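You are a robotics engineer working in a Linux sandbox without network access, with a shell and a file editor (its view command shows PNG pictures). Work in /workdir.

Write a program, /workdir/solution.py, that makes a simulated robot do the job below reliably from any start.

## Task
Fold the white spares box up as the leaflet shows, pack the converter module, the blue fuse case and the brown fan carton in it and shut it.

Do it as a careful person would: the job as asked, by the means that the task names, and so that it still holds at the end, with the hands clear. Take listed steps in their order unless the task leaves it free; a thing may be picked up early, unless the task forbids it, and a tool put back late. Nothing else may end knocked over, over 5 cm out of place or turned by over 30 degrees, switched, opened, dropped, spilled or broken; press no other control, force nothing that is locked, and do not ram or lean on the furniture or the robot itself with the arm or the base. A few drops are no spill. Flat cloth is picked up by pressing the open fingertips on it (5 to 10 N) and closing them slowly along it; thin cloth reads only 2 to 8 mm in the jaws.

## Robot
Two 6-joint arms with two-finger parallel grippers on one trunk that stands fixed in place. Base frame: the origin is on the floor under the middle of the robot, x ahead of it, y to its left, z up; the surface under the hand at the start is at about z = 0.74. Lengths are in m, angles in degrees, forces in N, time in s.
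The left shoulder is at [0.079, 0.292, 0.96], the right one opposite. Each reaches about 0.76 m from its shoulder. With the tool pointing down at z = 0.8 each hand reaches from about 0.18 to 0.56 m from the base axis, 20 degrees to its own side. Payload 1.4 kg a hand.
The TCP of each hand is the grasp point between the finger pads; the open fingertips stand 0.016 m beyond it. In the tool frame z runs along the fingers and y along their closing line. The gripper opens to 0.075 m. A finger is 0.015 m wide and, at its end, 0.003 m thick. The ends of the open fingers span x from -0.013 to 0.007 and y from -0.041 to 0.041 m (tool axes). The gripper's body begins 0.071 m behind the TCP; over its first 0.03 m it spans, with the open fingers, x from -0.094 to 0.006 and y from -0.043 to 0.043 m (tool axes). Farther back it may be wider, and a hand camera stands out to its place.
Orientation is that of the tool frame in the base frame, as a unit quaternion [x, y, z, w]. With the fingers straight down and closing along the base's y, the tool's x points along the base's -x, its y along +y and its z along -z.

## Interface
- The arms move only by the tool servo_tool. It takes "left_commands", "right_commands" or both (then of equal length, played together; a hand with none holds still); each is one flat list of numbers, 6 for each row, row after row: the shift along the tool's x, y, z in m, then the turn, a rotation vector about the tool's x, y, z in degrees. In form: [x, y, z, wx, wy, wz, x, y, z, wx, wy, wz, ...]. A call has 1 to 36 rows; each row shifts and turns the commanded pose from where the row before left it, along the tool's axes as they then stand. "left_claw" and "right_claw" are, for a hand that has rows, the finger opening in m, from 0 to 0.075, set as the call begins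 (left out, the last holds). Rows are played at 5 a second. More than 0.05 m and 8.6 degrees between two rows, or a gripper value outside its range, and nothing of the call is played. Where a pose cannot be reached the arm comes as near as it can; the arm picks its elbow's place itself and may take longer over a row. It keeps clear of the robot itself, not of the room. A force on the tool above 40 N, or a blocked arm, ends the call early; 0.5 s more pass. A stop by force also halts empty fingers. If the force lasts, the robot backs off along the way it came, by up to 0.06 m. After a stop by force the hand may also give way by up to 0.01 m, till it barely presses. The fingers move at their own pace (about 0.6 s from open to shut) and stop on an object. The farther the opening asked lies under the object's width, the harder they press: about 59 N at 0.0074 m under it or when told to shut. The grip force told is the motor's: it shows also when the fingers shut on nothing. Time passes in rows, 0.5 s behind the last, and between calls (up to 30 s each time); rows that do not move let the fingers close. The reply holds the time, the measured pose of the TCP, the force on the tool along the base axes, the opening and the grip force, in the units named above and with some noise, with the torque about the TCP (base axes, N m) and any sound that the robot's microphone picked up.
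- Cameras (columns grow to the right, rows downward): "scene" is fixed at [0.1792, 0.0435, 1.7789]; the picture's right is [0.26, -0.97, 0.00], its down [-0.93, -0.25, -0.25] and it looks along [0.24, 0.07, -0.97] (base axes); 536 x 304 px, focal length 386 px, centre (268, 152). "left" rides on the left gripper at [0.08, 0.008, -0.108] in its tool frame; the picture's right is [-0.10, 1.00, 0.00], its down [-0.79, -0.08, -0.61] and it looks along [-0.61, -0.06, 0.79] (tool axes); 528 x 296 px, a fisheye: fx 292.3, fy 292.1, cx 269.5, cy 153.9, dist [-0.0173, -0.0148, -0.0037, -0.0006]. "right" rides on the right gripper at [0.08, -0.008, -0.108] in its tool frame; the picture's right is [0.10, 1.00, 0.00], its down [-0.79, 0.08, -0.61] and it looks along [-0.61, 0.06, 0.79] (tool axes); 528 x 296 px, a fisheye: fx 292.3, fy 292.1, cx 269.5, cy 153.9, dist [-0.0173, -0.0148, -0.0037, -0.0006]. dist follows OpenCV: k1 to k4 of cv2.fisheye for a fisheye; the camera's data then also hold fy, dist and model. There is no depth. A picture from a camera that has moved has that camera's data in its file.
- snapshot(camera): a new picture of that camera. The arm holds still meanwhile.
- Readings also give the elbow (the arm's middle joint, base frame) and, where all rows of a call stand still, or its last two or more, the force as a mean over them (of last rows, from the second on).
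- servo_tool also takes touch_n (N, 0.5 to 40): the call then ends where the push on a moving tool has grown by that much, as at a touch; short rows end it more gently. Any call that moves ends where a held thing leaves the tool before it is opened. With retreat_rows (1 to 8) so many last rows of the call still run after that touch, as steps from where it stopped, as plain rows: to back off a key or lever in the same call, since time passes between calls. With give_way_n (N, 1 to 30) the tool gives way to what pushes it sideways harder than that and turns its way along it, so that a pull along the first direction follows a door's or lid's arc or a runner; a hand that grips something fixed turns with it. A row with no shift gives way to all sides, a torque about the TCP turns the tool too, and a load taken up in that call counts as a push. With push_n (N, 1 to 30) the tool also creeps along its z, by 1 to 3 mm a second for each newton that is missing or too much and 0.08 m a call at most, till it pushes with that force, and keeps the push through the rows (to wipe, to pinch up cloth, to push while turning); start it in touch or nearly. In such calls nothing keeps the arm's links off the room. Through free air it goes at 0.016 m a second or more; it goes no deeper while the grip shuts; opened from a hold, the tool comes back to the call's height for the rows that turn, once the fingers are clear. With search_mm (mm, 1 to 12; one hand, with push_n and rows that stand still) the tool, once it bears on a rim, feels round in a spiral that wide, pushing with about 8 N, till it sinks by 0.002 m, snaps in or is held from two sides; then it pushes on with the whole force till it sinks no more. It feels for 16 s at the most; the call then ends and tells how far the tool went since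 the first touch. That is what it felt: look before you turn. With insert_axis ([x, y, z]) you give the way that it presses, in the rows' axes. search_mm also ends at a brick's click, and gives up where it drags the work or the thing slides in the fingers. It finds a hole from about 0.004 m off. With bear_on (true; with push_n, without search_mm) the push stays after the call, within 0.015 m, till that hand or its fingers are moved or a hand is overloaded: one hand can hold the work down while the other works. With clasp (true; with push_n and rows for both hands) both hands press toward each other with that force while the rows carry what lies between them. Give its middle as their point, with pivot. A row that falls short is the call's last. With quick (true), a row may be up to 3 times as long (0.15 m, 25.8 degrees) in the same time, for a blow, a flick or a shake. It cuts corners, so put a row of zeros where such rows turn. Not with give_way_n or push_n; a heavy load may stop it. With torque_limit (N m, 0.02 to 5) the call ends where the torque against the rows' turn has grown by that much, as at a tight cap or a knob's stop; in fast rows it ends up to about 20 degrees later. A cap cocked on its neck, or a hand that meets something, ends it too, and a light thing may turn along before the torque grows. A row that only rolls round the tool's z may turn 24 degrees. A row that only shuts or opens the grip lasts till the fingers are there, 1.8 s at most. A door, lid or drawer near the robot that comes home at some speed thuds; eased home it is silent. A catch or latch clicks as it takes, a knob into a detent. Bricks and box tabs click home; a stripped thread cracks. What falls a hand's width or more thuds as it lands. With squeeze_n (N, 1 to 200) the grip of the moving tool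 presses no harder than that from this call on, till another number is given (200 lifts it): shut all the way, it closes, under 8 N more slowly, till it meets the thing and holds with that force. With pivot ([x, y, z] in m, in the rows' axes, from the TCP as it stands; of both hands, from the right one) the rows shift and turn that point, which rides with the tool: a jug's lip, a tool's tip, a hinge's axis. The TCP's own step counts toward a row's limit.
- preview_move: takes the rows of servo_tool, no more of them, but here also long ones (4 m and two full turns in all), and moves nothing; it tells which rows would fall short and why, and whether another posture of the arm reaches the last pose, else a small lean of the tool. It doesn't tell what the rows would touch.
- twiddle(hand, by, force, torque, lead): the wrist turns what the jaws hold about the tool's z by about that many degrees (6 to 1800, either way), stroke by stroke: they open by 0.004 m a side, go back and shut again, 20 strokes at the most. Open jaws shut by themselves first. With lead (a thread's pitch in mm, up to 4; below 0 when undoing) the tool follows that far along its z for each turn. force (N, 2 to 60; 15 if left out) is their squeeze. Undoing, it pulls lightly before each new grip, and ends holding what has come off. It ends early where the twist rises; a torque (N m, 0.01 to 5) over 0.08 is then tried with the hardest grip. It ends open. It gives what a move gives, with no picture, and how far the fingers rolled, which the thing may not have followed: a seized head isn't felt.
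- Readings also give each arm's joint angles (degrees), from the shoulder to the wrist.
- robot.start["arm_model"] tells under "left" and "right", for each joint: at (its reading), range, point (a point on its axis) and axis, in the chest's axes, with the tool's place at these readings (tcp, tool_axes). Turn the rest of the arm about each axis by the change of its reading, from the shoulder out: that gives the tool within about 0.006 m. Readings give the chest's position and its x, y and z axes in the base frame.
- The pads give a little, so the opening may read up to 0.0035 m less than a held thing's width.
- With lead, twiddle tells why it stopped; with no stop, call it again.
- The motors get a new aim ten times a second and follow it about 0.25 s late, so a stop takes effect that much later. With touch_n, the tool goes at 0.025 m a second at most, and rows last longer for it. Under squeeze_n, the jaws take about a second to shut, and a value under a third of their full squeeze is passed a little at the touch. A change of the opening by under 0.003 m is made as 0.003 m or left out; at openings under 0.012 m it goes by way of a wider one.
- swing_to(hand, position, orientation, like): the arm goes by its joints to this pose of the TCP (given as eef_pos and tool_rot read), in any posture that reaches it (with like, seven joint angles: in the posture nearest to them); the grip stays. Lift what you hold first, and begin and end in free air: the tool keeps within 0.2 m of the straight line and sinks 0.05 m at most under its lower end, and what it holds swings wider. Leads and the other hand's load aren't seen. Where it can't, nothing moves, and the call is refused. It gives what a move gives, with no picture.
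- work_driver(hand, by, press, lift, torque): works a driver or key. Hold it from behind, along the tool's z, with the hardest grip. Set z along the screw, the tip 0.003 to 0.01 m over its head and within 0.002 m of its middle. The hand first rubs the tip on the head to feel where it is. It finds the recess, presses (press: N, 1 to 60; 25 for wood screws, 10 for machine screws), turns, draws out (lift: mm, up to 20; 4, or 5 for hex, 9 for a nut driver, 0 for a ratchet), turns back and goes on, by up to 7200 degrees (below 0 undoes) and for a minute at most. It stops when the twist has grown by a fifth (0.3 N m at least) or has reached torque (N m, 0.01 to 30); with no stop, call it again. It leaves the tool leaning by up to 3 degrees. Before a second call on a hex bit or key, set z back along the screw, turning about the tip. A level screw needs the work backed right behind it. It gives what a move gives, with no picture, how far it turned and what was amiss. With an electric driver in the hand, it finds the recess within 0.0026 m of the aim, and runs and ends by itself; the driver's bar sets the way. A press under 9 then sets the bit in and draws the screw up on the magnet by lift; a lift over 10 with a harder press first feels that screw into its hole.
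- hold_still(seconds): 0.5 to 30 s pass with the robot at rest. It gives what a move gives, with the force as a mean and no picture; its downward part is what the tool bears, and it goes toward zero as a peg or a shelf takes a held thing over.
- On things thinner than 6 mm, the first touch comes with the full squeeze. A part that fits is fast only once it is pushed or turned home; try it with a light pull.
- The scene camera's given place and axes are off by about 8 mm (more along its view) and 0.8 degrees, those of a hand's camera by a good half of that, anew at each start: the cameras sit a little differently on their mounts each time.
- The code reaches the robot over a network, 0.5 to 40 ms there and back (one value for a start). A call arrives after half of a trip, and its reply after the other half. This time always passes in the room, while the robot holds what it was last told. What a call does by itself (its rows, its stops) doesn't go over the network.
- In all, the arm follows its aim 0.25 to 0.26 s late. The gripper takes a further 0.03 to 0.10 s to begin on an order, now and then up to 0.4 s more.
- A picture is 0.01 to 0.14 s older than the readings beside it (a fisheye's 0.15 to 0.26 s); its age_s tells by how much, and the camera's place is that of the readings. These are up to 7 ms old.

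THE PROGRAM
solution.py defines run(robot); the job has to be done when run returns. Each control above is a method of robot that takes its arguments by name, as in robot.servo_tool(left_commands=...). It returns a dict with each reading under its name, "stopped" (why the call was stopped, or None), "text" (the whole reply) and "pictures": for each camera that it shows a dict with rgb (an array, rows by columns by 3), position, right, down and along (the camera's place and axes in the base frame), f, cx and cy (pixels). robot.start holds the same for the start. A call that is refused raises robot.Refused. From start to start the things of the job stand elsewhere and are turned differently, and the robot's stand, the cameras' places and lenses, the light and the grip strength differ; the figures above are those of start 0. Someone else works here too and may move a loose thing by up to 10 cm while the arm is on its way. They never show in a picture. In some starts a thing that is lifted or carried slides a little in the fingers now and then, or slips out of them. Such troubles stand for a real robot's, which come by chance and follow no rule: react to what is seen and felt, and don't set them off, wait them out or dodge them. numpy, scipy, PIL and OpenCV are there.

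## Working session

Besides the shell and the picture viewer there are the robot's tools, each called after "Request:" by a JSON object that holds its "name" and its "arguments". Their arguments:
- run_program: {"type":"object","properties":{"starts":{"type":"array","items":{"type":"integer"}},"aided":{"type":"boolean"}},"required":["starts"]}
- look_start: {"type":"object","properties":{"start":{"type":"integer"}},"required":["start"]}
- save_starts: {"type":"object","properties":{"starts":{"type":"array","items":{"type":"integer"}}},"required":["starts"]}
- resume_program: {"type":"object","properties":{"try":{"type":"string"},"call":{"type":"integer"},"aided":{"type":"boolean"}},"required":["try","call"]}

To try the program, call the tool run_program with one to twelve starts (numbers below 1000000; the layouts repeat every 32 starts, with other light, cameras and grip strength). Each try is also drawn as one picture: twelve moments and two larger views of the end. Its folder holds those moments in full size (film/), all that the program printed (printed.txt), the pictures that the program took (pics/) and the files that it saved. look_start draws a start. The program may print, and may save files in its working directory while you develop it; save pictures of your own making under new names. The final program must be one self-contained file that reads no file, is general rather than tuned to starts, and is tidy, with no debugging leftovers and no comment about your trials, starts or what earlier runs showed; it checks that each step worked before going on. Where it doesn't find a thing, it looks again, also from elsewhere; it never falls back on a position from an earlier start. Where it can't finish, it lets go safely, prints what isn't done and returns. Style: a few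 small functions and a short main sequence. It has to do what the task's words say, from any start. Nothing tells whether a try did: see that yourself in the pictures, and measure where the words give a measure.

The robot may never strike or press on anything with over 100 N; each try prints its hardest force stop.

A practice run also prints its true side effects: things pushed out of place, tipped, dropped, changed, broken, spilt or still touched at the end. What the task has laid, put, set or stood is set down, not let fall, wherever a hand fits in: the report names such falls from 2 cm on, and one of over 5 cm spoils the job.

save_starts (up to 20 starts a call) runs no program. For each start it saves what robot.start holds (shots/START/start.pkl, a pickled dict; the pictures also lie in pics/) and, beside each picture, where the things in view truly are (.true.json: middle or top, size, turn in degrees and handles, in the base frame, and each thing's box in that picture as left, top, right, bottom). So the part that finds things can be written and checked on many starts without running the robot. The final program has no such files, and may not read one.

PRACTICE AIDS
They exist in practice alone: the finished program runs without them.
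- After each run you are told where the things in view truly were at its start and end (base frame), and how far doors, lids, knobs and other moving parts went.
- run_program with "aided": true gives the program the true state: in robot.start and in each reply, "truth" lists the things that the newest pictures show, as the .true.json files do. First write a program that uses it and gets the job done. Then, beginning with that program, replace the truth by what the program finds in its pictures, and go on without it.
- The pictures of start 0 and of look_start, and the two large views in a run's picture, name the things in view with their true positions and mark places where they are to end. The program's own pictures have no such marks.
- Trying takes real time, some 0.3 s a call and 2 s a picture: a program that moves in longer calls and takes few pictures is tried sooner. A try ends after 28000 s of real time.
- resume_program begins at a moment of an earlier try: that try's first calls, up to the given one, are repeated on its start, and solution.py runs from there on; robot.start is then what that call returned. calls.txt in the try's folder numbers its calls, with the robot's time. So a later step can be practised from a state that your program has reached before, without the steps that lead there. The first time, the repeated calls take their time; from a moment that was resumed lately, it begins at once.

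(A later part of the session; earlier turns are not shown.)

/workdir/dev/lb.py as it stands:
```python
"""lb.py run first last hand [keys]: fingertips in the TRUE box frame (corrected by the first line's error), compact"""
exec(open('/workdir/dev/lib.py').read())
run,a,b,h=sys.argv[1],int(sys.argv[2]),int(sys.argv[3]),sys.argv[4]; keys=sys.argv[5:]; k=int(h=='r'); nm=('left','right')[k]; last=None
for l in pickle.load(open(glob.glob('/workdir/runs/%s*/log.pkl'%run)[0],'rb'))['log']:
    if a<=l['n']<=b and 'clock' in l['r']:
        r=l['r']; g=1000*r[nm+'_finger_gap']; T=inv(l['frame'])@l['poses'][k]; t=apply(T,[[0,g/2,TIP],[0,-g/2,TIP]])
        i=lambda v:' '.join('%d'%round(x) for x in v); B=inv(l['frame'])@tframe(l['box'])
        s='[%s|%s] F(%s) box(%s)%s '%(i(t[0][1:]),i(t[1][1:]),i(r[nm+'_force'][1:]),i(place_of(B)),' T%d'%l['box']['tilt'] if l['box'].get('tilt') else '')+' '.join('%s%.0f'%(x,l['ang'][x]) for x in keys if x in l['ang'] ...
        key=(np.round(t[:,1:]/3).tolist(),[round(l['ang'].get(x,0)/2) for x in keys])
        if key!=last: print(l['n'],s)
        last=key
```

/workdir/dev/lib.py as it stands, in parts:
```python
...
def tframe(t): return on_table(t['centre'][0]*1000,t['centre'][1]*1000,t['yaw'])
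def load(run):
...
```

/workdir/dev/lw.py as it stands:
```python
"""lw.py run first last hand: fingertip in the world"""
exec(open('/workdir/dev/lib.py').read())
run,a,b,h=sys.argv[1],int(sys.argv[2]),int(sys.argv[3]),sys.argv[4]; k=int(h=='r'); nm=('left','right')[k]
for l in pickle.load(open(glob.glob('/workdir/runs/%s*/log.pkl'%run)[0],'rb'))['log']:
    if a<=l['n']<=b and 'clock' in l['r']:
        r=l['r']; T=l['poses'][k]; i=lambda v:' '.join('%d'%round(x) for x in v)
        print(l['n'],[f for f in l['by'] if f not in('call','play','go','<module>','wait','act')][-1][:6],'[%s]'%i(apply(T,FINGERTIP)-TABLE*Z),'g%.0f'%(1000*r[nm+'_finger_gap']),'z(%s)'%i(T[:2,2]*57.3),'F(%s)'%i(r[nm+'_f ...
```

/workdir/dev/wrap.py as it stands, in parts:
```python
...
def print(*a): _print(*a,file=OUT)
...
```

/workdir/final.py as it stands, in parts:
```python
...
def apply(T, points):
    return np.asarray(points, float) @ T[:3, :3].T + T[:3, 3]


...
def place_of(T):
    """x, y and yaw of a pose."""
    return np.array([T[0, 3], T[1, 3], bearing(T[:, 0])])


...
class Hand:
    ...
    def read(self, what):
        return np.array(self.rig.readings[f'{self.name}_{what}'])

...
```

View /workdir/runs/119_start89/film.png

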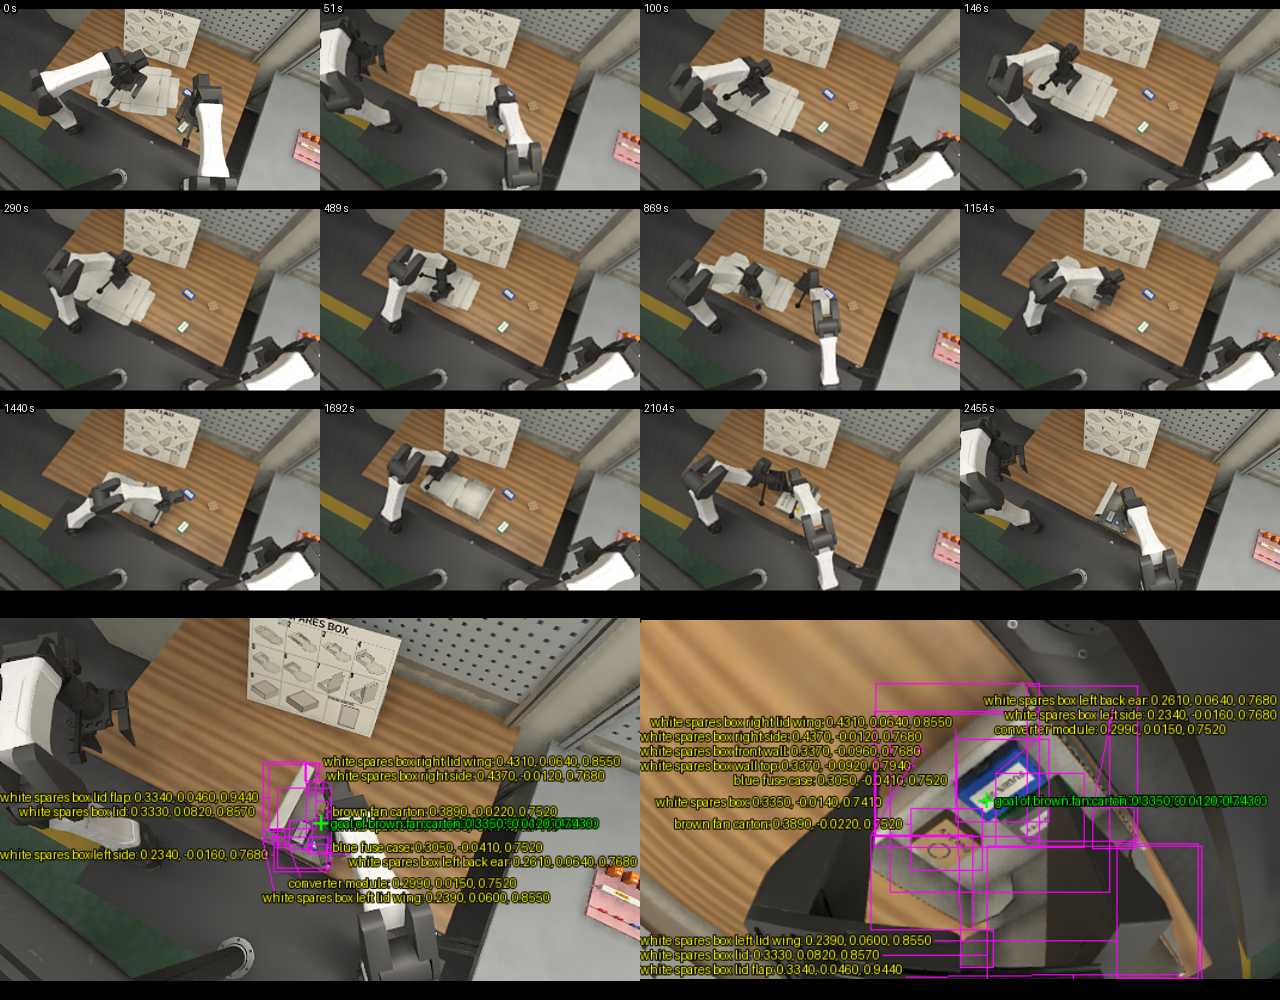

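```bash
cd /workdir; sed -n 1,75p src/b_box.py; grep -n "class Section" -A95 src/c_arm.py
```

```text
# ---------------------------------------------------------------- the box and how it is seen

def blank():
    """Each panel's parent and outline on the flat blank: anticlockwise, the crease first."""
    def band(y0, half0, y1, half1):
        return np.sign(y1 - y0) * np.array([(-half0, 0), (half0, 0), (half1, 0), (-half1, 0)]) + \
            np.outer([y0, y0, y1, y1], [0, 1])

    def mirrored(outline, sx, sy=1):
        outline = np.array(outline) * (sx, sy)
        return outline if sx * sy > 0 else np.roll(outline[::-1], 2, axis=0)

    side = [(101.5, 78.2), (101.5, -78.2), (155, -78.2), (155, 78.2)]
    ear = [(105, 78.2), (153, 78.2), (153, 118.7), (143, 138.8), (105, 138.8)]
    wing = [(97, 282.8), (97, 141), (108.4, 144.5), (121, 155), (131.8, 170.3), (142.6, 190.5), (142.6, 265)]
    panels = {'floor': (None, band(-81.5, 101.5, 81.5, 101.5)),
              'front': ('floor', band(-81.5, 102.7, -134.5, 102.7)),
              'top': ('front', band(-134.5, 99.2, -141.3, 99)),
              'inner': ('top', band(-141.3, 99, -193.3, 96.1)),
              'back': ('floor', band(81.5, 101.7, 134.7, 101.7)),
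              'lid': ('back', band(134.7, 98, 287.5, 98)),
              'flap': ('lid', band(287.5, 93.3, 334.2, 81))}
    for sx, s in ((1, '+'), (-1, '-')):
        panels['side' + s] = ('floor', mirrored(side, sx))
        panels['front ear' + s] = ('side' + s, mirrored(ear, sx, -1))
        panels['back ear' + s] = ('side' + s, mirrored(ear, sx))
        panels['wing' + s] = ('lid', mirrored(wing, sx))
    return panels


PANELS = blank()
NAMES = list(PANELS)
LOCKED = 89.5   # the angle of the creases that the front wall's tabs hold


def depth_in(outline, points):
    """How far points lie inside a convex anticlockwise outline."""
    inward = unit(np.roll(outline, -1, axis=0) - outline)[:, ::-1] * (-1, 1)
    return (points[..., :2] @ inward.T - (outline * inward).sum(1)).min(axis=-1)


def rim_points():
    """Points round both faces of all panels: place, outward direction, face (1: upper), own panel,
    and the panel across a crease or -1."""
    rows = []
    for k, (_, outline) in enumerate(PANELS.values()):
        for a, b in zip(outline, np.roll(outline, -1, axis=0)):
            count, along = int(np.linalg.norm(b - a) / 5), unit(b - a)
            rows += [(*(a + (b - a) * (i + 0.5) / count), CARD / 2, along[1], -along[0], 0, face, k)
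                     for i in range(count) for face in (1, -1)]
    rows = np.array(rows)
    points, outward, face, owner = rows[:, :3], rows[:, 3:6], rows[:, 6], rows[:, 7].astype(int)
    across = np.full(len(rows), -1)
    for k, (_, outline) in enumerate(PANELS.values()):
        across[depth_in(outline, points + outward) > 0] = k
    points[(points[:, 1] < -193) & (np.abs(np.abs(points[:, 0]) - 55.5) < 17.5), 1] -= 2.9   # the tabs
    points += np.where(across[:, None] < 0, np.outer(face, Z), outward) * CARD / 2
    return points, outward, face, owner, across


RIM, OUTWARD, FACE, OWNER, ACROSS = rim_points()


def folded(angles):
    """Each panel's pose, from the flat blank to the box frame."""
    poses = {'floor': np.eye(4)}
    for name in NAMES[1:]:
        parent, (a, b, *_) = PANELS[name]
        poses[name] = poses[parent] @ turn_about(np.r_[a, CARD / 2], np.r_[unit(b - a), 0], angles[name])
    return np.array(list(poses.values()))


def carried(poses, owner, points):
    return np.einsum('nij,nj->ni', poses[owner, :3, :3], points) + poses[owner, :3, 3]

265:class Section:
266-    """Moves of a hand in an upright plane across the box, the fingers closing in that plane.
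267-
268-    A way point is (inward, up, gap, tilt[, press]): the place of one fingertip from the origin, the
269-    opening, the tilt of the gripper's body toward the inside, and a force downward.
270-    """
271-
272-    def __init__(self, hand, origin, outward, camera, lean=0.0, finger='inner'):
273-        self.hand, self.origin, self.frame = hand, np.r_[origin, 0], hand.rig.frame
274-        self.out = rot(Z, outward) @ X
275-        self.axes = pointing(camera, lean)
276-        self.sign = -np.sign(self.axes[:, 1] @ self.out) * (1 if finger == 'inner' else -1)
277-        self.corner, self.last = 6.5 * np.sign(lean), None
278-
279-    def tip(self, gap):
280-        return np.array([self.corner, self.sign * gap / 2, TIP])
281-
282-    def pose(self, inward, up, gap, tilt, *_):
283-        axes = rot(np.cross(self.out, Z), tilt) @ self.axes
284-        return self.frame @ tip_at(self.origin - inward * self.out + up * Z, axes, self.tip(gap))
285-
286-    def hover(self, *point):
287-        """Come to a way point over the box and look where the box is."""
288-        self.hand.travel(self.pose(*point), gap=point[2])
289-        self.frame, self.last = self.hand.rig.look(self.hand), point
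290-
291-    def review(self, point, *creases):
292-        """Draw back to a way point and look what has become of some creases."""
293-        hand, rig = self.hand, self.hand.rig
294-        hand.travel(self.pose(*point), OPEN)
295-        if not rig.see(hand.photo(), creases):
296-            rig.inspect(hand, *creases, sideways=True)
297-
298-    def go(self, *way, **how):
299-        self.last = way[-1][:4]
300-        return self.hand.play([self.hand.aim(self.pose(*w), sum(w[4:]), self.tip(w[2])) for w in way], **how)
301-
302-    def settle(self, point, **how):
303-        self.hand.settle(self.pose(*point), **how)
304-        self.last = point
305-
306-    def swing(self, crease, radius, last, gap, tilt):
307-        """Push a panel up round its crease to an angle, square to its face and only as hard as it takes."""
308-        hand, free, force, before = self.hand, self.hand.trim, 2.0, 0.0
309-        for _ in range(50):
310-            tip = apply(inv(self.frame) @ hand.pose, self.tip(hand.gap)) - self.origin
311-            angle = bearing((tip @ self.out + crease[0], tip[2] - crease[1]))
312-            if angle >= last:
313-                return
314-            force, before = np.clip(force + (before + 4 - angle) / 5, 1, 13), angle
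315-            ahead = min(angle + 8, last + 3)
316-            point = (crease[0] - radius * cos(ahead), crease[1] + radius * sin(ahead), gap, tilt)
317-            push = force * self.frame[:3, :3] @ (cos(ahead) * Z - sin(ahead) * self.out)
318-            hand.trim = free + hand.lead(self.pose(*point), push, self.tip(gap))
319-            self.go(point, gap=gap)
320-
321-    def follow(self, *way, step=9, again=0):
322-        """Go through way points in short steps, making up after each for what the arm lags behind.
323-
324-        A way point that is missed is tried again up to so many times.
325-        """
326-        for point in way:
327-            start, end = np.array(self.last), np.array(point)
328-            count = int(np.abs((end - start) * [1, 1, 0.7, 1.5]).max() / step) + 1
329-            for part in [*np.linspace(0, 1, count + 1)[1:], *[1] * again]:
330-                w = start + (end - start) * part
331-                if self.go(w, gap=w[2] if abs(end[2] - start[2]) > 1 else None):
332-                    self.hand.learn(self.pose(*w))
333-                if part == 1 and np.linalg.norm(apply(self.hand.pose - self.pose(*w), self.tip(w[2]))) < 1.5:
334-                    break
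```

```bash
cd /workdir; python - <<'E'
exec(open('/workdir/dev/lib.py').read())
import re
for run in sorted(glob.glob('runs/11[0-9]_start*/log.pkl')):
    L=pickle.load(open(run,'rb'))['log']
    rows=[l for l in L if any(f.startswith('tuck_flap') for f in l['by']) and 'clock' in l['r']]
    if not rows: continue
    first=[rows[0]]
    for l in rows[1:]:
        if l['n']-first[-1]['n']>3: break
        first.append(l)
    ang={}
    out=[]
    for l in first[-4:]:
        a=l['ang']; B=inv(l['frame'])@tframe(l['box'])
        out.append('%3.0f+%2.0f/%3.0f'%(a.get('bw',0),a.get('lid',0),a.get('fl',0)))
    l=first[-2]; g=1000*l['r']['right_finger_gap']; t=apply(inv(l['frame'])@l['poses'][1],[[0,g/2,TIP],[0,-g/2,TIP]])
    nxt=[x for x in L if x['n']==first[-1]['n']+3][0]['ang']
    print(run[5:16],' '.join(out),'end fl%3.0f'%nxt.get('fl',0),'box',np.round(place_of(B)).astype(int),'tips',np.round(t[:,1:]).astype(int).tolist(),'wt%.0f'%a.get('wt',0), 'at',np.round(place_of(l['frame'])).astype(int))
E
```

```text
111_start39  90+65/ 66  89+69/ 87  89+70/102  87+83/ 97 end fl 88 box [ 1 -1 -1] tips [[-4, 94], [-62, 91]] wt91 at [415  44   0]
111_start47  90+63/ 71  89+67/ 90  89+69/105  87+82/102 end fl 88 box [10 -1  1] tips [[-5, 95], [-63, 92]] wt91 at [418  40  -1]
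111_start52  90+63/ 73  88+70/ 88  88+70/107  87+81/105 end fl 88 box [-11  -1   0] tips [[-4, 94], [-62, 91]] wt91 at [437  24   1]
111_start54  90+63/ 74  89+68/ 91  87+70/104  87+82/103 end fl 88 box [ 1  0 -1] tips [[-5, 95], [-63, 92]] wt88 at [417  29  -3]
111_start55  90+62/ 76  90+64/ 92  90+66/108  90+76/109 end fl 88 box [-15   6   0] tips [[-3, 97], [-61, 94]] wt88 at [404  20  -5]
115_start33  90+64/ 71  90+68/ 89  89+70/103  87+82/100 end fl 88 box [-3 -7  0] tips [[-5, 96], [-63, 92]] wt91 at [423  18  -3]
115_start36  90+64/ 78  90+69/ 96  90+70/112  86+79/110 end fl 88 box [ 2 -9  0] tips [[-6, 94], [-64, 91]] wt88 at [425  16  -3]
115_start40  90+64/ 72  90+68/ 88  88+70/103  87+81/100 end fl 88 box [ 5  0 -1] tips [[-4, 95], [-62, 91]] wt90 at [411  21  -5]
115_start51  90+62/ 76  88+66/ 97  87+68/110  86+79/109 end fl 88 box [ 4 -4  0] tips [[-2, 98], [-60, 94]] wt89 at [424  30   0]
115_start57  90+65/ 66  87+69/ 84  86+71/ 98  87+82/ 93 end fl 88 box [ 0 10  1] tips [[-1, 97], [-59, 93]] wt91 at [413  15  -2]
115_start58  90+62/ 75  90+66/ 92  90+68/107  87+80/107 end fl 88 box [-3  2  0] tips [[-6, 96], [-64, 93]] wt86 at [418  21  -4]
115_start59  90+65/ 64  89+69/ 84  87+73/ 96  87+84/ 92 end fl 88 box [ 2 -2  1] tips [[-3, 95], [-61, 92]] wt91 at [431   9  -4]
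115_start61  90+65/ 69  89+70/ 86  89+72/ 99  87+84/ 96 end fl 88 box [ 3 -7 -1] tips [[-7, 94], [-66, 91]] wt90 at [432  23  -2]
115_start62  90+65/ 66  90+68/ 86  89+70/100  87+83/ 96 end fl 88 box [ 5 -2  0] tips [[-4, 96], [-62, 92]] wt89 at [420  42  -1]
115_start63  90+64/ 72  89+70/ 87  88+72/102  87+83/ 99 end fl 88 box [10 -5  0] tips [[-7, 94], [-65, 91]] wt86 at [415  38  -1]
117_start69  90+63/ 75  90+68/ 88  88+71/103  87+83/101 end fl 88 box [-8 -6 -1] tips [[-6, 95], [-65, 92]] wt92 at [412  53  -1]
117_start73  90+62/ 76  90+67/ 92  88+69/106  87+83/104 end fl 88 box [9 3 0] tips [[-5, 94], [-63, 91]] wt83 at [422  44  -4]
117_start76  90+64/ 68  89+69/ 85  86+73/ 98  87+83/ 93 end fl 88 box [15  0 -1] tips [[-4, 94], [-62, 90]] wt91 at [412  46   0]
117_start77  90+62/ 75  89+67/ 95  89+67/110  86+79/110 end fl 88 box [6 6 0] tips [[-3, 95], [-61, 92]] wt87 at [407  22  -1]
117_start78  90+67/ 69  89+70/ 86  87+72/101  87+83/ 97 end fl 88 box [-2  0  1] tips [[-4, 95], [-62, 92]] wt91 at [428  33   0]
117_start79  90+62/ 75  89+65/ 95  88+67/110  86+79/109 end fl 88 box [12 -4  0] tips [[-2, 97], [-60, 93]] wt88 at [408  25  -1]
117_start80  90+62/ 79  90+67/ 94  90+67/110  87+79/109 end fl 88 box [ 7 -4  0] tips [[-6, 95], [-64, 92]] wt88 at [407  26  -2]
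117_start81  89+64/ 72  88+68/ 89  88+69/104  87+82/101 end fl 88 box [15  4  0] tips [[-5, 95], [-63, 92]] wt90 at [411  54  -1]
117_start82  90+65/ 66  89+70/ 86  88+71/100  87+83/ 95 end fl 88 box [16 -5  0] tips [[-4, 95], [-62, 91]] wt91 at [413  33   0]
117_start83  90+63/ 72  90+67/ 92  89+69/106  86+81/104 end fl 88 box [1 0 0] tips [[-5, 95], [-63, 92]] wt91 at [427  43   0]
117_start84  90+64/ 72  90+67/ 90  89+68/105  87+81/102 end fl 88 box [-5 -9 -2] tips [[-5, 96], [-63, 93]] wt89 at [417  32  -4]
119_start85  90+64/ 72  89+69/ 87  88+70/104  87+81/101 end fl 88 box [ 3 -9  0] tips [[-4, 94], [-63, 91]] wt91 at [432  17  -2]
119_start86  90+62/ 76  89+67/ 93  89+68/108  86+80/106 end fl 88 box [ 2  1 -1] tips [[-4, 95], [-62, 92]] wt91 at [419  28  -4]
119_start87  90+65/ 66  88+70/ 83  88+72/ 98  87+83/ 94 end fl 88 box [-12   9   1] tips [[-4, 94], [-62, 91]] wt93 at [407   9  -2]
119_start88  90+63/ 74  88+68/ 92  86+70/106  86+80/104 end fl 88 box [ 8  0 -1] tips [[-3, 96], [-61, 93]] wt89 at [419  18  -4]
119_start89  90+65/ 67  86+72/ 82  86+74/ 92  86+78/ 91 end fl 14 box [6 6 1] tips [[-3, 95], [-61, 91]] wt92 at [393  24  -2]
119_start91  90+66/ 66  86+74/ 78  86+75/ 90  86+78/ 92 end fl  8 box [ 3 -2  0] tips [[-4, 95], [-62, 92]] wt89 at [428  19  -3]
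119_start92  89+64/ 71  88+68/ 86  88+70/103  87+81/100 end fl 88 box [12  5  1] tips [[-4, 96], [-62, 93]] wt90 at [407  43   0]
119_start93  90+64/ 69  90+68/ 86  88+70/100  87+83/ 97 end fl 88 box [ 3 -8 -1] tips [[-4, 95], [-62, 92]] wt91 at [426  17  -3]
119_start95  90+65/ 72  90+67/ 92  89+70/106  87+83/104 end fl 88 box [10 -5 -2] tips [[-4, 96], [-62, 92]] wt90 at [414  29   0]
```

```bash
cd /workdir; python - <<'E'
exec(open('/workdir/dev/lib.py').read())
for run in sorted(glob.glob('runs/11[1579]_start*/log.pkl')):
    L=[l for l in pickle.load(open(run,'rb'))['log'] if 'clock' in l['r']]
    def rows(name): return [l for l in L if any(f.startswith(name) for f in l['by'])]
    A=lambda l:'%3.0f %3.0f %3.0f'%tuple(l['ang'].get(k,0) for k in('fw','wt','iw'))
    a=rows('lift_inner_edge'); b=rows('crease_front'); c=rows('crease_top')
    if not c: continue
    mx=max(c,key=lambda l:l['ang'].get('wt',0)+l['ang'].get('iw',0))
    r=rows('raise_front')
    ok=any(f.startswith('press_roll') for l in L for f in l['by'])
    amax=max(a,key=lambda l:l['ang'].get('wt',0)+l['ang'].get('iw',0))
    print(run[5:16],'liftmax',A(amax),'| after',A(b[0]),'| cf',A(b[-1]),'| ctmax',A(mx),'| ct',A(c[-1]),'OK' if ok else 'FAIL')
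E
grep -n "def ratchet" -A45 src/f_fold.py
```

```text
111_start33 liftmax  -0  18  23 | after  -0   4   0 | cf  30   7   8 | ctmax   0 106  17 | ct   9  57   7 OK
111_start39 liftmax  -0  22  17 | after  -0   5   2 | cf  31   9   5 | ctmax   1 108  12 | ct   9  60   4 OK
111_start47 liftmax  -0  21  19 | after  -0   4   4 | cf  33   8   7 | ctmax   0 108  14 | ct  10  62   6 OK
111_start52 liftmax  -0  22  16 | after  -0   5   2 | cf  31   9   4 | ctmax   0 104  12 | ct   9  61   4 OK
111_start54 liftmax  -0  12  30 | after  -0   0  10 | cf  33   1  12 | ctmax   0  95  25 | ct   9  53  13 OK
111_start55 liftmax  -0  18  23 | after  -0   4   6 | cf  31   7   9 | ctmax   0  96  18 | ct   9  56  10 OK
115_start33 liftmax  -0  16  25 | after  -0   4   7 | cf  31   6  10 | ctmax   0 100  20 | ct   9  58  10 OK
115_start36 liftmax  -0  17  24 | after  -0   4   0 | cf  31   6   9 | ctmax   0  98  19 | ct   9  56   9 OK
115_start40 liftmax  -0  24  15 | after  -0   6   0 | cf  32  10   3 | ctmax   0 104  10 | ct   9  61   3 OK
115_start51 liftmax  -0  24  16 | after  -0   6   1 | cf  32  10   4 | ctmax   0 104  11 | ct   9  60   4 OK
115_start57 liftmax  -0  25  16 | after  -0   7   0 | cf  31  10   4 | ctmax   0 105  11 | ct   9  62   4 OK
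115_start58 liftmax  -0  12  29 | after  -0   1  10 | cf  31   2  12 | ctmax   0  92  26 | ct   9  53  15 OK
115_start59 liftmax  -0   5  -1 | after  -0   5  -1 | cf  33   9   2 | ctmax   0 106   9 | ct   9  62   2 OK
115_start61 liftmax  -0  12  28 | after  -0   0   9 | cf  34   1  12 | ctmax   0  99  24 | ct  10  54  12 OK
115_start62 liftmax  -0  21  20 | after  -0   5   4 | cf  32   8   7 | ctmax   0  99  15 | ct   9  57   7 OK
115_start63 liftmax  -0  13  28 | after  -0   0   9 | cf  33   1  12 | ctmax   0  94  25 | ct   9  51  12 OK
117_start69 liftmax  -0  18  23 | after  -0   4   6 | cf  32   6   9 | ctmax   0 111  15 | ct   9  58   7 OK
117_start70 liftmax  -0   8  31 | after  -0  -1  11 | cf  31   1  13 | ctmax   0  40  79 | ct   9  21  45 FAIL
117_start73 liftmax  -0  18  22 | after  -0   4   6 | cf  32   6   8 | ctmax   0  89   9 | ct   9  51   8 OK
117_start76 liftmax  -0  20  19 | after  -0   5   0 | cf  32   8   6 | ctmax   0 105  13 | ct   9  60   5 OK
117_start77 liftmax  -0  13  29 | after  -0   2   9 | cf  31   3  12 | ctmax   0  95  25 | ct   9  55  14 OK
117_start78 liftmax  -0  23  16 | after  -0   6   1 | cf  32   9   4 | ctmax   0 107  11 | ct   9  62   3 OK
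117_start79 liftmax  -0  17  24 | after  -0   3   0 | cf  32   5  10 | ctmax   0  99  20 | ct   9  58  11 OK
117_start80 liftmax  -0  18  23 | after  -0   3   6 | cf  32   6   9 | ctmax   0 100  18 | ct   9  58  10 OK
117_start81 liftmax  -0  17  24 | after  -0   4   6 | cf  33   6   9 | ctmax   0 107  18 | ct  10  58   8 OK
117_start82 liftmax  -0  22  18 | after  -0   5   2 | cf  34   8   5 | ctmax   0 102  12 | ct   9  59   5 OK
117_start83 liftmax  -0  22  19 | after  -0   5   3 | cf  32   8   6 | ctmax   0 105  14 | ct   9  59   5 OK
117_start84 liftmax  -0  18  23 | after  -0   4   6 | cf  31   6   9 | ctmax   0 100  18 | ct   9  57   8 OK
119_start70 liftmax  -0  13  28 | after  -0   0   9 | cf  32   1  12 | ctmax   0  63  49 | ct   9  36  27 FAIL
119_start85 liftmax  -0  23  17 | after  -0   6   2 | cf  32   9   5 | ctmax   0 101  13 | ct   9  59   5 OK
119_start86 liftmax  -0  24  16 | after  -0   6   1 | cf  32  10   4 | ctmax   0 105  11 | ct   9  61   4 OK
119_start87 liftmax  -0  27  17 | after  -0   8   0 | cf  30  12   4 | ctmax   0 102  12 | ct   9  59   4 OK
119_start88 liftmax  -0  21  20 | after  -0   5   4 | cf  32   8   7 | ctmax   0 101  15 | ct   9  59   7 OK
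119_start89 liftmax  -0  25  15 | after  -0   6   0 | cf  31  10   3 | ctmax   0 109  10 | ct   9  63   3 OK
119_start90 liftmax  -0  24  15 | after  -0   6   1 | cf  31  10   3 | ctmax   0 104  11 | ct   9  61   3 OK
119_start91 liftmax  -0  24  15 | after  -0   6   0 | cf  32  10   3 | ctmax   0 100  10 | ct   9  58   3 OK
119_start92 liftmax  -0  24  16 | after  -0   6   1 | cf  32  10   4 | ctmax   0 103  11 | ct   9  60   4 OK
119_start93 liftmax  -0  19  22 | after  -0   4   5 | cf  32   7   8 | ctmax   0 107  14 | ct   9  56   6 OK
119_start94 liftmax  -0  11  29 | after  -0   0  10 | cf  33   1  12 | ctmax   0  80  18 | ct   9  46  14 FAIL
119_start95 liftmax  -0  24  16 | after  -0   6   2 | cf  33   9   4 | ctmax   0 104  11 | ct   9  61   4 OK
27:def ratchet(cut, length, angle, squeeze, seconds):
28-    """Raise a panel a little: hold its crease down with one finger, catch its edge with the other, and tilt."""
29-    edge = length * cos(angle) + 1.5 * sin(angle)
30-    inward, tilt = min(68 - edge, 22), -4.5 if angle < 6 else 0
31-    gap = inward + edge - 1
32-    straddle(cut, inward, length * sin(angle), tilt)
33-    cut.go((inward, 3, OPEN, tilt, 3), step=5)
34-    cut.go((inward - 2, 3, gap, tilt, 3), gap=gap, still=1)
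35-    for press in (19, 15, 12):
36-        cut.go((inward + 2, 3, gap, tilt, press))
37-        if cut.go((inward + 2, 3, gap - 3, tilt, press), gap=0, squeeze=squeeze, still=4):
38-            break
39-    gap = max(cut.hand.gap, 17)
40-    cut.go((inward - 6, 3, gap - 6, 18, 19), (inward - 12, 3, gap - 14, 36, 19), turn=5, still=2)
41-    if cut.hand.gap > 2:
42-        cut.hand.rig.wait(seconds)
43-    gap = min(cut.hand.gap + 10, OPEN)
44-    cut.go((inward - 12, 3, gap, 36, 9), gap=gap, still=1)
45-    cut.go((inward - 12, 3, OPEN, 25, 5), gap=OPEN, still=1)
46-    cut.go((inward - 12, 3, OPEN, 0, 2), (inward - 10, 60, OPEN, 0))
47-
48-
49-def overfold(cut, length, angle, flat):
50-    """Close the fingers on a half raised panel till it lies far over, so that it springs back to about upright."""
51-    inward = min(52 if flat else 46, 70 - length * cos(angle) - 1.5 * sin(angle))
52-    press = 15 if flat else 22
53-    closing = [(inward + 8, 5), (inward + 6, 17), (inward + 2, 28), (40, 28), (34, 28), (29, 27)]
54-    closing += [(27, 18), (26, 12)] if flat else [(25.5, 26)]
55-    straddle(cut, inward, length * sin(angle))
56-    cut.go((inward + 3, 3, OPEN, 0, 3), step=5)
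57-    cut.go((inward + 5, 3, OPEN, 3, press))
58-    for gap, tilt in closing:
59-        cut.go((inward + 5, 3, gap, tilt, press), gap=gap, squeeze=200 if gap > 28 else 12, still=1)
60-        if gap < 32 and cut.hand.read('grasp_force') > 3:
61-            break
62-    cut.hand.rig.wait(30)
63-    for gap, tilt in [(29, 25)] * flat + [(36, 28), (50, 28), (62, 19), (OPEN, 5)]:
64-        cut.go((inward, 3, gap, tilt, 0.6 * press), gap=gap)
65-    cut.go((inward, 3, OPEN, 0), (inward, 70, OPEN, 0))
66-
67-
68-def fold_up(rig, name, least, x, y):
69-    """With the box at a place, fold a side, a wing or the flap until it stays at that angle or more."""
70-    origin, outward, camera, length = CREASES[name]
71-    above, slack = (25, 85, OPEN, 0), 1.0
72-    for _ in range(16):
```

```bash
cd /workdir; python - <<'E'
exec(open('/workdir/dev/lib.py').read())
for run in sorted(glob.glob('runs/11[1579]_start*/log.pkl')):
    L=pickle.load(open(run,'rb'))['log']
    rows=[l for l in L if any(f.startswith('tuck_flap') for f in l['by']) and 'clock' in l['r']]
    if not rows: continue
    first=[rows[0]]
    for l in rows[1:]:
        if l['n']-first[-1]['n']>3: break
        first.append(l)
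    o=[]
    for l in first[-2:]:
        g=1000*l['r']['right_finger_gap']; t=apply(inv(l['frame'])@l['poses'][1],[[0,g/2,TIP],[0,-g/2,TIP]]); o.append(t[1,2])
    print(run[5:16],'z %.1f %.1f drop %.1f'%(o[0],o[1],o[0]-o[1]),'F',first[-2]['r']['right_force'][2],first[-1]['r']['right_force'][2],end=' ;; ' )
    print()
E
```

```text
111_start39 z 90.7 71.0 drop 19.7 F 3.0 2.7 ;; 
111_start47 z 92.5 73.4 drop 19.1 F 2.0 2.5 ;; 
111_start52 z 90.8 74.0 drop 16.7 F 2.3 3.1 ;; 
111_start54 z 91.7 73.2 drop 18.5 F 0.8 2.6 ;; 
111_start55 z 93.6 75.5 drop 18.2 F 1.6 3.8 ;; 
115_start33 z 92.4 73.5 drop 18.9 F 2.6 3.2 ;; 
115_start36 z 90.7 78.1 drop 12.6 F 2.8 6.2 ;; 
115_start40 z 91.4 73.7 drop 17.8 F 1.1 2.2 ;; 
115_start51 z 94.1 76.6 drop 17.5 F 3.6 4.1 ;; 
115_start57 z 93.4 72.7 drop 20.7 F 3.2 2.8 ;; 
115_start58 z 93.0 74.6 drop 18.3 F 1.3 4.8 ;; 
115_start59 z 91.5 72.4 drop 19.1 F 2.4 2.9 ;; 
115_start61 z 91.0 71.9 drop 19.1 F 1.6 2.1 ;; 
115_start62 z 92.4 72.8 drop 19.6 F 2.1 2.4 ;; 
115_start63 z 91.0 72.2 drop 18.8 F 1.2 2.6 ;; 
117_start69 z 91.9 72.9 drop 19.0 F 2.3 3.4 ;; 
117_start73 z 90.7 71.8 drop 18.9 F 2.8 2.7 ;; 
117_start76 z 90.3 72.6 drop 17.8 F 1.6 2.8 ;; 
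117_start77 z 91.8 74.4 drop 17.4 F 1.6 3.2 ;; 
117_start78 z 91.9 72.7 drop 19.2 F 1.6 2.6 ;; 
117_start79 z 93.4 75.1 drop 18.3 F 2.0 4.4 ;; 
117_start80 z 92.1 75.7 drop 16.4 F 2.6 4.3 ;; 
117_start81 z 92.0 73.3 drop 18.7 F 1.4 2.4 ;; 
117_start82 z 91.3 72.6 drop 18.7 F 1.3 3.0 ;; 
117_start83 z 91.8 75.2 drop 16.6 F 2.7 3.5 ;; 
117_start84 z 92.7 74.9 drop 17.8 F 2.8 3.1 ;; 
119_start85 z 91.0 73.7 drop 17.3 F 1.6 3.3 ;; 
119_start86 z 91.7 75.5 drop 16.3 F 2.8 3.1 ;; 
119_start87 z 91.2 73.2 drop 18.1 F 1.3 2.6 ;; 
119_start88 z 92.8 75.1 drop 17.7 F 2.1 3.3 ;; 
119_start89 z 91.2 81.7 drop 9.5 F 2.8 8.2 ;; 
119_start91 z 91.8 84.2 drop 7.6 F 2.6 7.5 ;; 
119_start92 z 92.6 73.8 drop 18.8 F 1.8 3.1 ;; 
119_start93 z 91.8 72.9 drop 18.9 F 1.4 2.3 ;; 
119_start95 z 92.5 73.3 drop 19.2 F 2.1 2.7 ;; 
```

```bash
cd /workdir; python dev/lb.py 119_start94 470 492 l fw wt iw | tail -14; echo; python dev/lb.py 119_start94 500 645 r fw wt iw | awk 'NR%2==0' | tail -62; echo; python dev/lb.py 119_start93 520 590 r fw wt iw | awk 'NR%2==0' | tail -32
```

```text
470 [36 16|36 16] F(0 2) box(6 4 0) fw-0 wt0
471 [36 12|36 12] F(-1 0) box(6 4 0) fw-0 wt0
473 [35 2|35 2] F(1 3) box(6 4 0) fw0 wt0
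474 [37 -1|37 -1] F(2 22) box(6 4 0) fw0 wt0
475 [37 -1|37 -1] F(0 20) box(6 4 0) fw0 wt0 iw10
477 [31 1|31 1] F(1 21) box(4 -1 1) fw0 wt0 iw10
485 [31 1|31 1] F(0 21) box(4 -1 1) fw7 wt4 iw15
486 [31 1|31 1] F(1 21) box(4 -1 1) fw11 wt5 iw16
487 [31 1|31 1] F(1 21) box(4 -1 1) fw13 wt5 iw17
488 [31 1|31 1] F(0 22) box(4 -1 1) fw14 wt6 iw17
489 [31 1|31 1] F(1 20) box(4 -1 1) fw16 wt6 iw17
490 [31 1|31 1] F(1 21) box(4 -1 1) fw18 wt7 iw18
491 [31 1|31 1] F(0 21) box(4 -1 1) fw21 wt7 iw19
492 [31 1|31 1] F(0 21) box(4 -1 1) fw25 wt7 iw19

504 [-222 144|-262 81] F(1 -1) box(3 9 0) fw33 wt1 iw12
506 [-222 144|-262 81] F(0 0) box(3 9 0) fw18 wt1 iw12
510 [-222 144|-262 81] F(0 -1) box(2 10 0) fw0 wt1 iw12
514 [-173 80|-213 16] F(0 2) box(4 -1 1) fw0 wt1 iw12
516 [-168 71|-208 8] F(-2 1) box(4 -1 1) fw0 wt1 iw12
518 [-162 69|-201 6] F(-3 4) box(4 -1 1) fw0 wt1 iw12
520 [-150 70|-189 7] F(-1 0) box(4 -1 1) fw0 wt1 iw12
522 [-147 60|-180 7] F(0 1) box(4 -3 1) fw6 wt1 iw12
524 [-146 49|-173 6] F(-2 3) box(4 0 1) fw0 wt2 iw13
528 [-151 40|-169 12] F(-2 -1) box(4 0 1) fw0 wt5 iw17
531 [-149 45|-166 18] F(-4 0) box(4 0 1) fw0 wt8 iw20
533 [-148 48|-165 20] F(-4 -2) box(4 0 1) fw0 wt9 iw22
535 [-145 48|-162 21] F(-3 -2) box(4 0 1) fw0 wt10 iw23
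537 [-144 50|-161 22] F(-4 -3) box(4 0 1) fw0 wt11 iw23
539 [-143 51|-160 23] F(-6 -3) box(4 0 1) fw0 wt12 iw25
541 [-141 53|-158 26] F(-7 -2) box(4 0 1) fw0 wt15 iw28
543 [-138 56|-156 28] F(-5 -4) box(4 0 1) fw0 wt20 iw29
545 [-133 58|-150 30] F(-7 -1) box(4 0 1) fw0 wt30 iw30
547 [-123 63|-141 36] F(-6 -3) box(4 0 1) fw0 wt52 iw30
549 [-118 54|-136 27] F(-7 2) box(4 1 1) fw0 wt66 iw25
551 [-117 55|-135 27] F(-7 0) box(4 1 1) fw0 wt67 iw25
554 [-115 55|-134 27] F(-11 3) box(4 1 1) fw0 wt71 iw24
556 [-115 55|-133 28] F(-12 4) box(4 1 1) fw0 wt73 iw22
559 [-113 55|-132 27] F(-13 6) box(4 1 1) fw0 wt75 iw21
561 [-111 56|-130 28] F(-14 6) box(3 2 1) fw0 wt77 iw20
564 [-109 55|-128 27] F(-15 9) box(3 4 1) fw0 wt79 iw18
567 [-106 55|-125 27] F(-14 8) box(3 7 1) fw0 wt80 iw18
569 [-252 107|-270 80] F(0 -1) box(0 10 1) fw9 wt46 iw14
575 [-258 107|-275 79] F(-1 0) box(5 5 1) fw9 wt46 iw14
583 [-193 128|-232 64] F(0 0) box(1 1 1) fw9 wt46 iw14
585 [-129 77|-168 14] F(-2 0) box(1 1 1) fw9 wt46 iw14
587 [-114 72|-153 8] F(-1 1) box(1 1 1) fw9 wt46 iw14
589 [-97 71|-137 7] F(0 0) box(1 1 1) fw9 wt46 iw14
591 [-85 77|-124 13] F(0 -3) box(1 1 1) fw15 wt46 iw14
593 [-82 81|-122 18] F(-1 0) box(1 1 1) fw21 wt46 iw14
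595 [-79 86|-119 23] F(-1 -1) box(1 1 1) fw27 wt46 iw14
597 [-76 90|-116 26] F(0 -2) box(1 1 1) fw32 wt46 iw14
599 [-74 92|-114 29] F(-3 -4) box(1 1 1) fw35 wt46 iw14
601 [-71 95|-111 31] F(-3 -2) box(1 1 1) fw40 wt46 iw14
603 [-68 98|-109 34] F(-4 -2) box(1 1 1) fw45 wt46 iw14
605 [-65 100|-106 37] F(-5 -2) box(1 1 1) fw50 wt46 iw14
607 [-61 103|-101 39] F(-5 -2) box(1 1 1) fw59 wt46 iw14
609 [-55 106|-95 42] F(-8 0) box(1 1 1) fw67 wt46 iw14
611 [-48 107|-88 44] F(-6 1) box(1 1 1) fw78 wt46 iw14
613 [-44 108|-84 45] F(-4 0) box(1 1 1) fw84 wt46 iw14
615 [-36 92|-82 45] F(-1 -2) box(1 1 1) fw88 wt45 iw14
617 [-32 79|-79 48] F(-3 2) box(1 1 1) fw92 wt48 iw22
619 [-32 63|-79 46] F(-6 6) box(1 1 1) fw91 wt47 iw43
621 [-39 46|-79 40] F(-3 11) box(1 1 1) fw91 wt42 iw75
623 [-51 38|-80 35] F(-2 14) box(1 1 1) fw90 wt42 iw96
625 [-59 29|-80 28] F(-2 14) box(1 1 1) fw89 wt48 iw107
627 [-68 9|-87 8] F(1 1) box(1 1 1) fw90 wt70 iw108
629 [-71 8|-86 8] F(-1 3) box(2 -5 1) fw89 wt71 iw103
631 [-78 8|-86 8] F(-6 3) box(2 -5 1) fw90 wt70 iw110
634 [-78 4|-87 4] F(-3 19) box(2 -5 1) fw90 wt71 iw109
637 [-61 10|-97 10] F(1 0) box(2 -5 1) fw89 wt64 iw98
639 [-632 243|-688 244] F(0 0) box(2 -5 1) fw52 wt46 iw64

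521 [-257 107|-274 80] F(1 1) box(7 -4 -1) fw0 wt56 iw6
527 [-262 106|-279 79] F(0 -1) box(12 -7 -1) fw9 wt56 iw6
534 [-93 176|-166 157] F(-2 -1) box(12 -7 -1) fw9 wt56 iw6
538 [-130 78|-170 14] F(-1 2) box(6 -9 -1) fw9 wt56 iw6
540 [-121 73|-161 10] F(-1 1) box(6 -9 -1) fw9 wt56 iw6
542 [-106 70|-145 7] F(0 0) box(6 -9 -1) fw9 wt56 iw6
544 [-90 72|-129 8] F(-1 2) box(6 -9 -1) fw11 wt56 iw6
546 [-83 80|-123 16] F(-2 -1) box(6 -9 -1) fw21 wt56 iw6
548 [-81 84|-121 20] F(0 -4) box(6 -9 -1) fw25 wt56 iw6
550 [-80 86|-119 23] F(-1 -2) box(6 -9 -1) fw29 wt56 iw6
552 [-77 89|-117 26] F(-2 -1) box(6 -9 -1) fw33 wt56 iw6
554 [-74 93|-115 30] F(-2 -2) box(6 -9 -1) fw38 wt56 iw6
556 [-72 95|-112 32] F(-3 -2) box(6 -9 -1) fw42 wt56 iw6
558 [-69 98|-109 35] F(-4 -2) box(6 -9 -1) fw48 wt56 iw6
560 [-65 101|-104 38] F(-4 -2) box(6 -9 -1) fw56 wt56 iw6
562 [-58 105|-98 42] F(-5 -1) box(6 -9 -1) fw66 wt56 iw6
564 [-50 108|-90 44] F(-7 1) box(6 -9 -1) fw77 wt56 iw6
566 [-46 108|-86 45] F(-5 1) box(6 -9 -1) fw83 wt56 iw6
569 [-39 88|-86 41] F(-1 -2) box(6 -8 -1) fw83 wt59 iw8
571 [-34 77|-81 46] F(-3 0) box(6 -8 -1) fw90 wt61 iw9
573 [-33 66|-80 48] F(-7 6) box(6 -8 -1) fw92 wt60 iw20
575 [-37 56|-79 49] F(-7 14) box(6 -8 -1) fw91 wt52 iw45
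577 [-53 7|-82 4] F(2 3) box(6 -8 -1) fw89 wt96 iw61
579 [-63 8|-82 7] F(6 0) box(6 -8 -1) fw89 wt79 iw89
581 [-67 10|-85 9] F(0 -8) box(4 -10 -2) T1 fw89 wt78 iw91
583 [-74 7|-83 6] F(1 4) box(4 -11 -3) fw90 wt71 iw109
585 [-76 5|-85 5] F(0 10) box(4 -11 -3) fw90 wt76 iw105
587 [-77 3|-85 4] F(-2 18) box(4 -11 -3) fw90 wt81 iw100
589 [-62 7|-98 7] F(-1 0) box(4 -11 -2) fw90 wt81 iw98
```

```bash
cd /workdir; python - <<'E'
exec(open('/workdir/dev/lib.py').read())
for run in sorted(glob.glob('runs/11[1579]_start*/log.pkl')):
    L=[l for l in pickle.load(open(run,'rb'))['log'] if 'clock' in l['r']]
    a=[l for l in L if any(f.startswith('lift_inner_edge') for f in l['by']) and any(f.startswith('ratchet') for f in l['by']) and not any(f.startswith('straddle') for f in l['by'])]
    if not a: continue
    mx=max(a,key=lambda l:l['ang'].get('wt',0)+l['ang'].get('iw',0))
    print(run[5:16],' '.join('%.0f'%(1000*l['r']['left_finger_gap']) for l in a),'|','%.0f %.0f'%(mx['ang'].get('wt',0),mx['ang'].get('iw',0)))
E
sed -n 1,27p src/f_fold.py; sed -n 68,100p src/f_fold.py
```

```text
111_start33 75 67 66 59 53 53 62 75 75 | 18 23
111_start39 74 66 66 59 53 53 63 74 75 | 22 17
111_start47 75 67 66 60 53 53 63 74 75 | 21 19
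111_start52 75 67 66 60 53 53 63 75 75 | 22 16
111_start54 75 67 66 58 53 53 62 75 75 | 12 30
111_start55 75 67 67 59 53 53 62 75 75 | 18 23
115_start33 75 67 66 56 53 53 62 75 75 | 16 25
115_start36 75 67 66 59 53 53 62 75 75 | 17 24
115_start40 75 67 66 59 53 52 62 75 75 | 24 15
115_start51 75 67 66 61 53 53 62 75 75 | 24 16
115_start57 74 67 67 62 53 53 63 75 75 | 25 16
115_start58 75 67 66 59 52 52 61 75 75 | 12 29
115_start59 75 67 66 62 44 17 27 75 75 | 5 -1
115_start61 75 67 66 56 52 52 62 75 75 | 12 28
115_start62 75 67 66 61 53 53 62 75 75 | 21 20
115_start63 75 67 67 56 53 53 62 75 75 | 13 28
117_start69 75 67 66 58 53 53 62 75 75 | 18 23
117_start70 74 68 67 55 47 47 57 74 75 | 8 31
117_start73 75 67 66 57 53 53 63 75 75 | 18 22
117_start76 75 67 66 61 52 52 62 75 75 | 20 19
117_start77 75 67 66 58 54 54 63 75 75 | 13 29
117_start78 74 67 67 61 53 53 62 75 75 | 23 16
117_start79 75 67 67 58 53 53 62 75 75 | 17 24
117_start80 75 67 67 58 53 53 63 75 75 | 18 23
117_start81 75 67 66 57 52 52 62 75 75 | 17 24
117_start82 75 67 66 59 53 52 62 75 75 | 22 18
117_start83 74 66 66 59 53 53 63 74 75 | 22 19
117_start84 74 67 67 58 53 53 62 75 75 | 18 23
119_start70 75 67 66 59 52 52 62 74 74 | 13 28
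119_start85 75 67 66 60 53 53 63 75 75 | 23 17
119_start86 74 67 67 62 53 52 62 75 75 | 24 16
119_start87 75 67 66 65 39 13 22 75 75 75 67 66 63 52 52 62 75 75 | 27 17
119_start88 75 67 66 60 53 53 62 75 75 | 21 20
119_start89 75 67 66 62 53 52 62 75 75 | 25 15
119_start90 75 67 66 63 53 53 62 75 75 | 24 15
119_start91 75 67 66 63 53 53 62 74 74 | 24 15
119_start92 75 67 66 63 53 53 62 75 75 | 24 16
119_start93 74 67 67 60 52 52 62 75 75 | 19 22
119_start94 75 67 66 56 52 52 62 74 74 | 11 29
119_start95 75 67 66 63 52 52 62 75 75 | 24 16


# ---------------------------------------------------------------- sides, wings and flap

# Where each crease is worked: a point on it, the bearings of its panel and of the camera, the panel's length.
CREASES = {'side+': ((101.5, 0), 0, 90, 53.5), 'side-': ((-101.5, 0), 180, 90, 53.5),
           'wing+': ((97, 225), 0, 90, 45), 'wing-': ((-97, 225), 180, 90, 45),
           'flap': ((0, 287.5), 90, 180, 46.7)}


def section(hand, origin, outward, camera, way, leans=(0, 10, -10), finger='inner'):
    """The section across a crease in which the hand gets through some way points most easily."""
    cuts = [Section(hand, origin, outward, camera + turn, lean, finger) for turn in (0, 180) for lean in leans]
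    cut = hand.choose(cuts, lambda c: [c.pose(*point) for point in way])
    if cut is None:
        raise Trouble(f'the {hand.name} hand does not reach the crease')
    return cut


def straddle(cut, inward, height, tilt=0):
    """Bring the open fingers down on both sides of a panel whose edge stands that high."""
    cut.settle((inward, height + 13, OPEN, tilt), gap=OPEN)
    if height > 8:
        cut.follow((inward, 10, OPEN, tilt), step=16)


def ratchet(cut, length, angle, squeeze, seconds):
def fold_up(rig, name, least, x, y):
    """With the box at a place, fold a side, a wing or the flap until it stays at that angle or more."""
    origin, outward, camera, length = CREASES[name]
    above, slack = (25, 85, OPEN, 0), 1.0
    for _ in range(16):
        angle = rig.angles[name]
        if angle >= least:
            return
        shift_box(rig, x, y, slack)
        cut = section(rig.left, origin, outward, camera, [above, (18, 3, OPEN, -5), (6, 3, 45, 36), (50, 3, 30, 28)])
        cut.hover(*above)
        if angle < 50:
            ratchet(cut, length, angle, 10 if 6 <= angle <= 30 else 15, 20)
        else:
            overfold(cut, length, angle, least > 85)
        cut.review((30, 120, OPEN, 0), (name, max(0, angle - 15), min(angle + 50, least + 14)))
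        risen = rig.angles[name] > angle + 2
        slack = 1.8 if risen else 0.8
        if not risen and rig.angles[name] < 16:
            rig.angles[name] = 0.0   # so low a panel is hard to tell from a flat one
    raise Trouble(f"the box's {name} doesn't stay up")


def fold_sides(rig):
    fold_up(rig, 'side+', 80, max(380, rig.table.edge + 55), 250)
    fold_up(rig, 'side-', 80, np.clip(rig.table.edge + 125, 432, 490), 250)


def crease_lid(rig):
    fold_up(rig, 'wing+', 90, max(385, rig.table.edge + 55), 50)
    fold_up(rig, 'wing-', 90, np.clip(rig.table.edge + 125, 415, 488), 50)
    fold_up(rig, 'flap', 78, max(415, rig.table.edge + 70), 50)
```

```bash
cd /workdir; python dev/lw.py 119_start90 1086 1112 r; echo; python dev/lw.py 119_start89 962 980 r; grep -n "STOP\|dropped\|fell" runs/119_start89/out.txt | tail -5; grep -n "1096\|1097" runs/119_start90/calls.txt | cut -c1-400; ls runs/119_start90/pics | tail -12; grep -l "left the tool.*put_in" runs/1[01]*/out.txt
```

```text
1086 travel [363 -147 103] g75 z(0 0) F(1 0 0) lead(-2 0 -2) 
1088 travel [373 -95 80] g75 z(20 -11) F(0 0 0) lead(-1 0 -4) 
1090 settle [409 -116 32] g70 z(20 -12) F(-2 -1 1) lead(3 1 -1) 
1091 settle [412 -114 32] g70 z(20 -12) F(-1 -1 1) lead(1 0 -2) 
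1092 settle [412 -114 30] g70 z(20 -12) F(1 2 0) lead(1 0 -1) 
1093 pick_u [413 -114 10] g70 z(20 -12) F(0 -1 1) lead(0 -1 -4) 
1094 pick_u [413 -114 8] g49 z(20 -12) F(-1 0 0) lead(0 -1 -2) 
1095 pick_u [410 -116 33] g49 z(20 -12) F(-1 0 -1) lead(3 1 3) 
1096 travel [472 25 91] g12 z(23 0) F(2 2 0) lead(0 2 -2) STOP
1097 lift [471 25 125] g0 z(23 0) F(0 -1 0) lead(1 1 6) 
1098 travel [474 29 94] g0 z(23 0) F(0 1 1) lead(-1 -1 -5) 
1099 realig [473 27 91] g0 z(23 0) F(-1 -1 1) lead(-1 0 -3) 
1100 realig [473 27 91] g0 z(23 0) F(-2 -2 0) lead(-1 0 -3) 
1101 put_in [474 28 91] g11 z(23 0) F(1 1 -1) lead(0 0 1) 
1102 lift [473 26 146] g11 z(23 0) F(-2 -2 -1) lead(0 1 4) 
1103 travel [366 34 127] g75 z(10 0) F(-3 -4 -1) lead(-2 2 4) 
1105 travel [362 -143 105] g75 z(1 0) F(0 0 1) lead(-1 -1 -3) 
1107 travel [340 -126 103] g75 z(0 0) F(0 1 1) lead(-3 0 -2) 
1109 travel [479 -140 115] g75 z(12 4) F(0 0 0) lead(1 -1 -3) 
1111 travel [507 -281 84] g75 z(12 1) F(0 0 1) lead(-1 0 -5) 

963 travel [455 -294 105] g75 z(1 0) F(0 -1 0) lead(1 0 -5) 
965 travel [483 -266 83] g75 z(9 -10) F(1 -1 -1) lead(2 1 -1) 
967 settle [504 -286 33] g70 z(9 -10) F(-2 0 2) lead(5 -1 -3) 
968 settle [510 -286 30] g70 z(10 -10) F(-3 0 0) lead(3 0 -2) 
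969 pick_u [511 -286 10] g70 z(10 -10) F(0 0 1) lead(1 0 -5) 
970 pick_u [510 -286 8] g49 z(9 -10) F(0 0 1) lead(2 -1 -3) 
971 pick_u [507 -285 31] g49 z(9 -10) F(-1 0 -1) lead(5 -1 4) 
972 travel [447 21 90] g1 z(14 -1) F(0 -1 1) lead(0 0 -3) STOP
973 lift [445 20 126] g0 z(14 0) F(-3 -2 -1) lead(1 0 4) 
974 travel [448 23 94] g0 z(14 0) F(0 1 0) lead(-1 -2 -7) 
975 realig [447 20 87] g0 z(14 0) F(-5 -4 0) lead(0 0 0) 
976 realig [447 21 88] g0 z(14 0) F(-1 -1 0) lead(0 0 -1) 
977 put_in [447 21 88] g11 z(14 0) F(1 0 -1) lead(0 -1 0) 
978 lift [446 21 152] g11 z(14 0) F(-3 -2 -1) lead(0 1 -3) 
979 travel [338 29 129] g75 z(10 -1) F(1 1 1) lead(0 2 2) 
14:148 STOP stopped (left hand): the force on the tool passed its limit at 40 N (the readings are from after the stop) ['fold_up:1299', 'ratchet:1261', 'wait:855']
64:972 STOP stopped in row 13 (right hand): the held thing left the tool ['put_in:1563', 'travel:680', 'play:640']
518:518 1096.2 s servo_tool
519:519 1096.9 s servo_tool
520:520 1097.6 s servo_tool
1096:1096 2209.2 s servo_tool
1097:1097 2210.4 s servo_tool
926_left.json
926_left.png
942_left.json
942_left.png
944_left.json
944_left.png
962_left.json
962_left.png
964_left.json
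964_left.png
990_left.json
990_left.png
runs/119_start89/out.txt
runs/119_start90/out.txt
```

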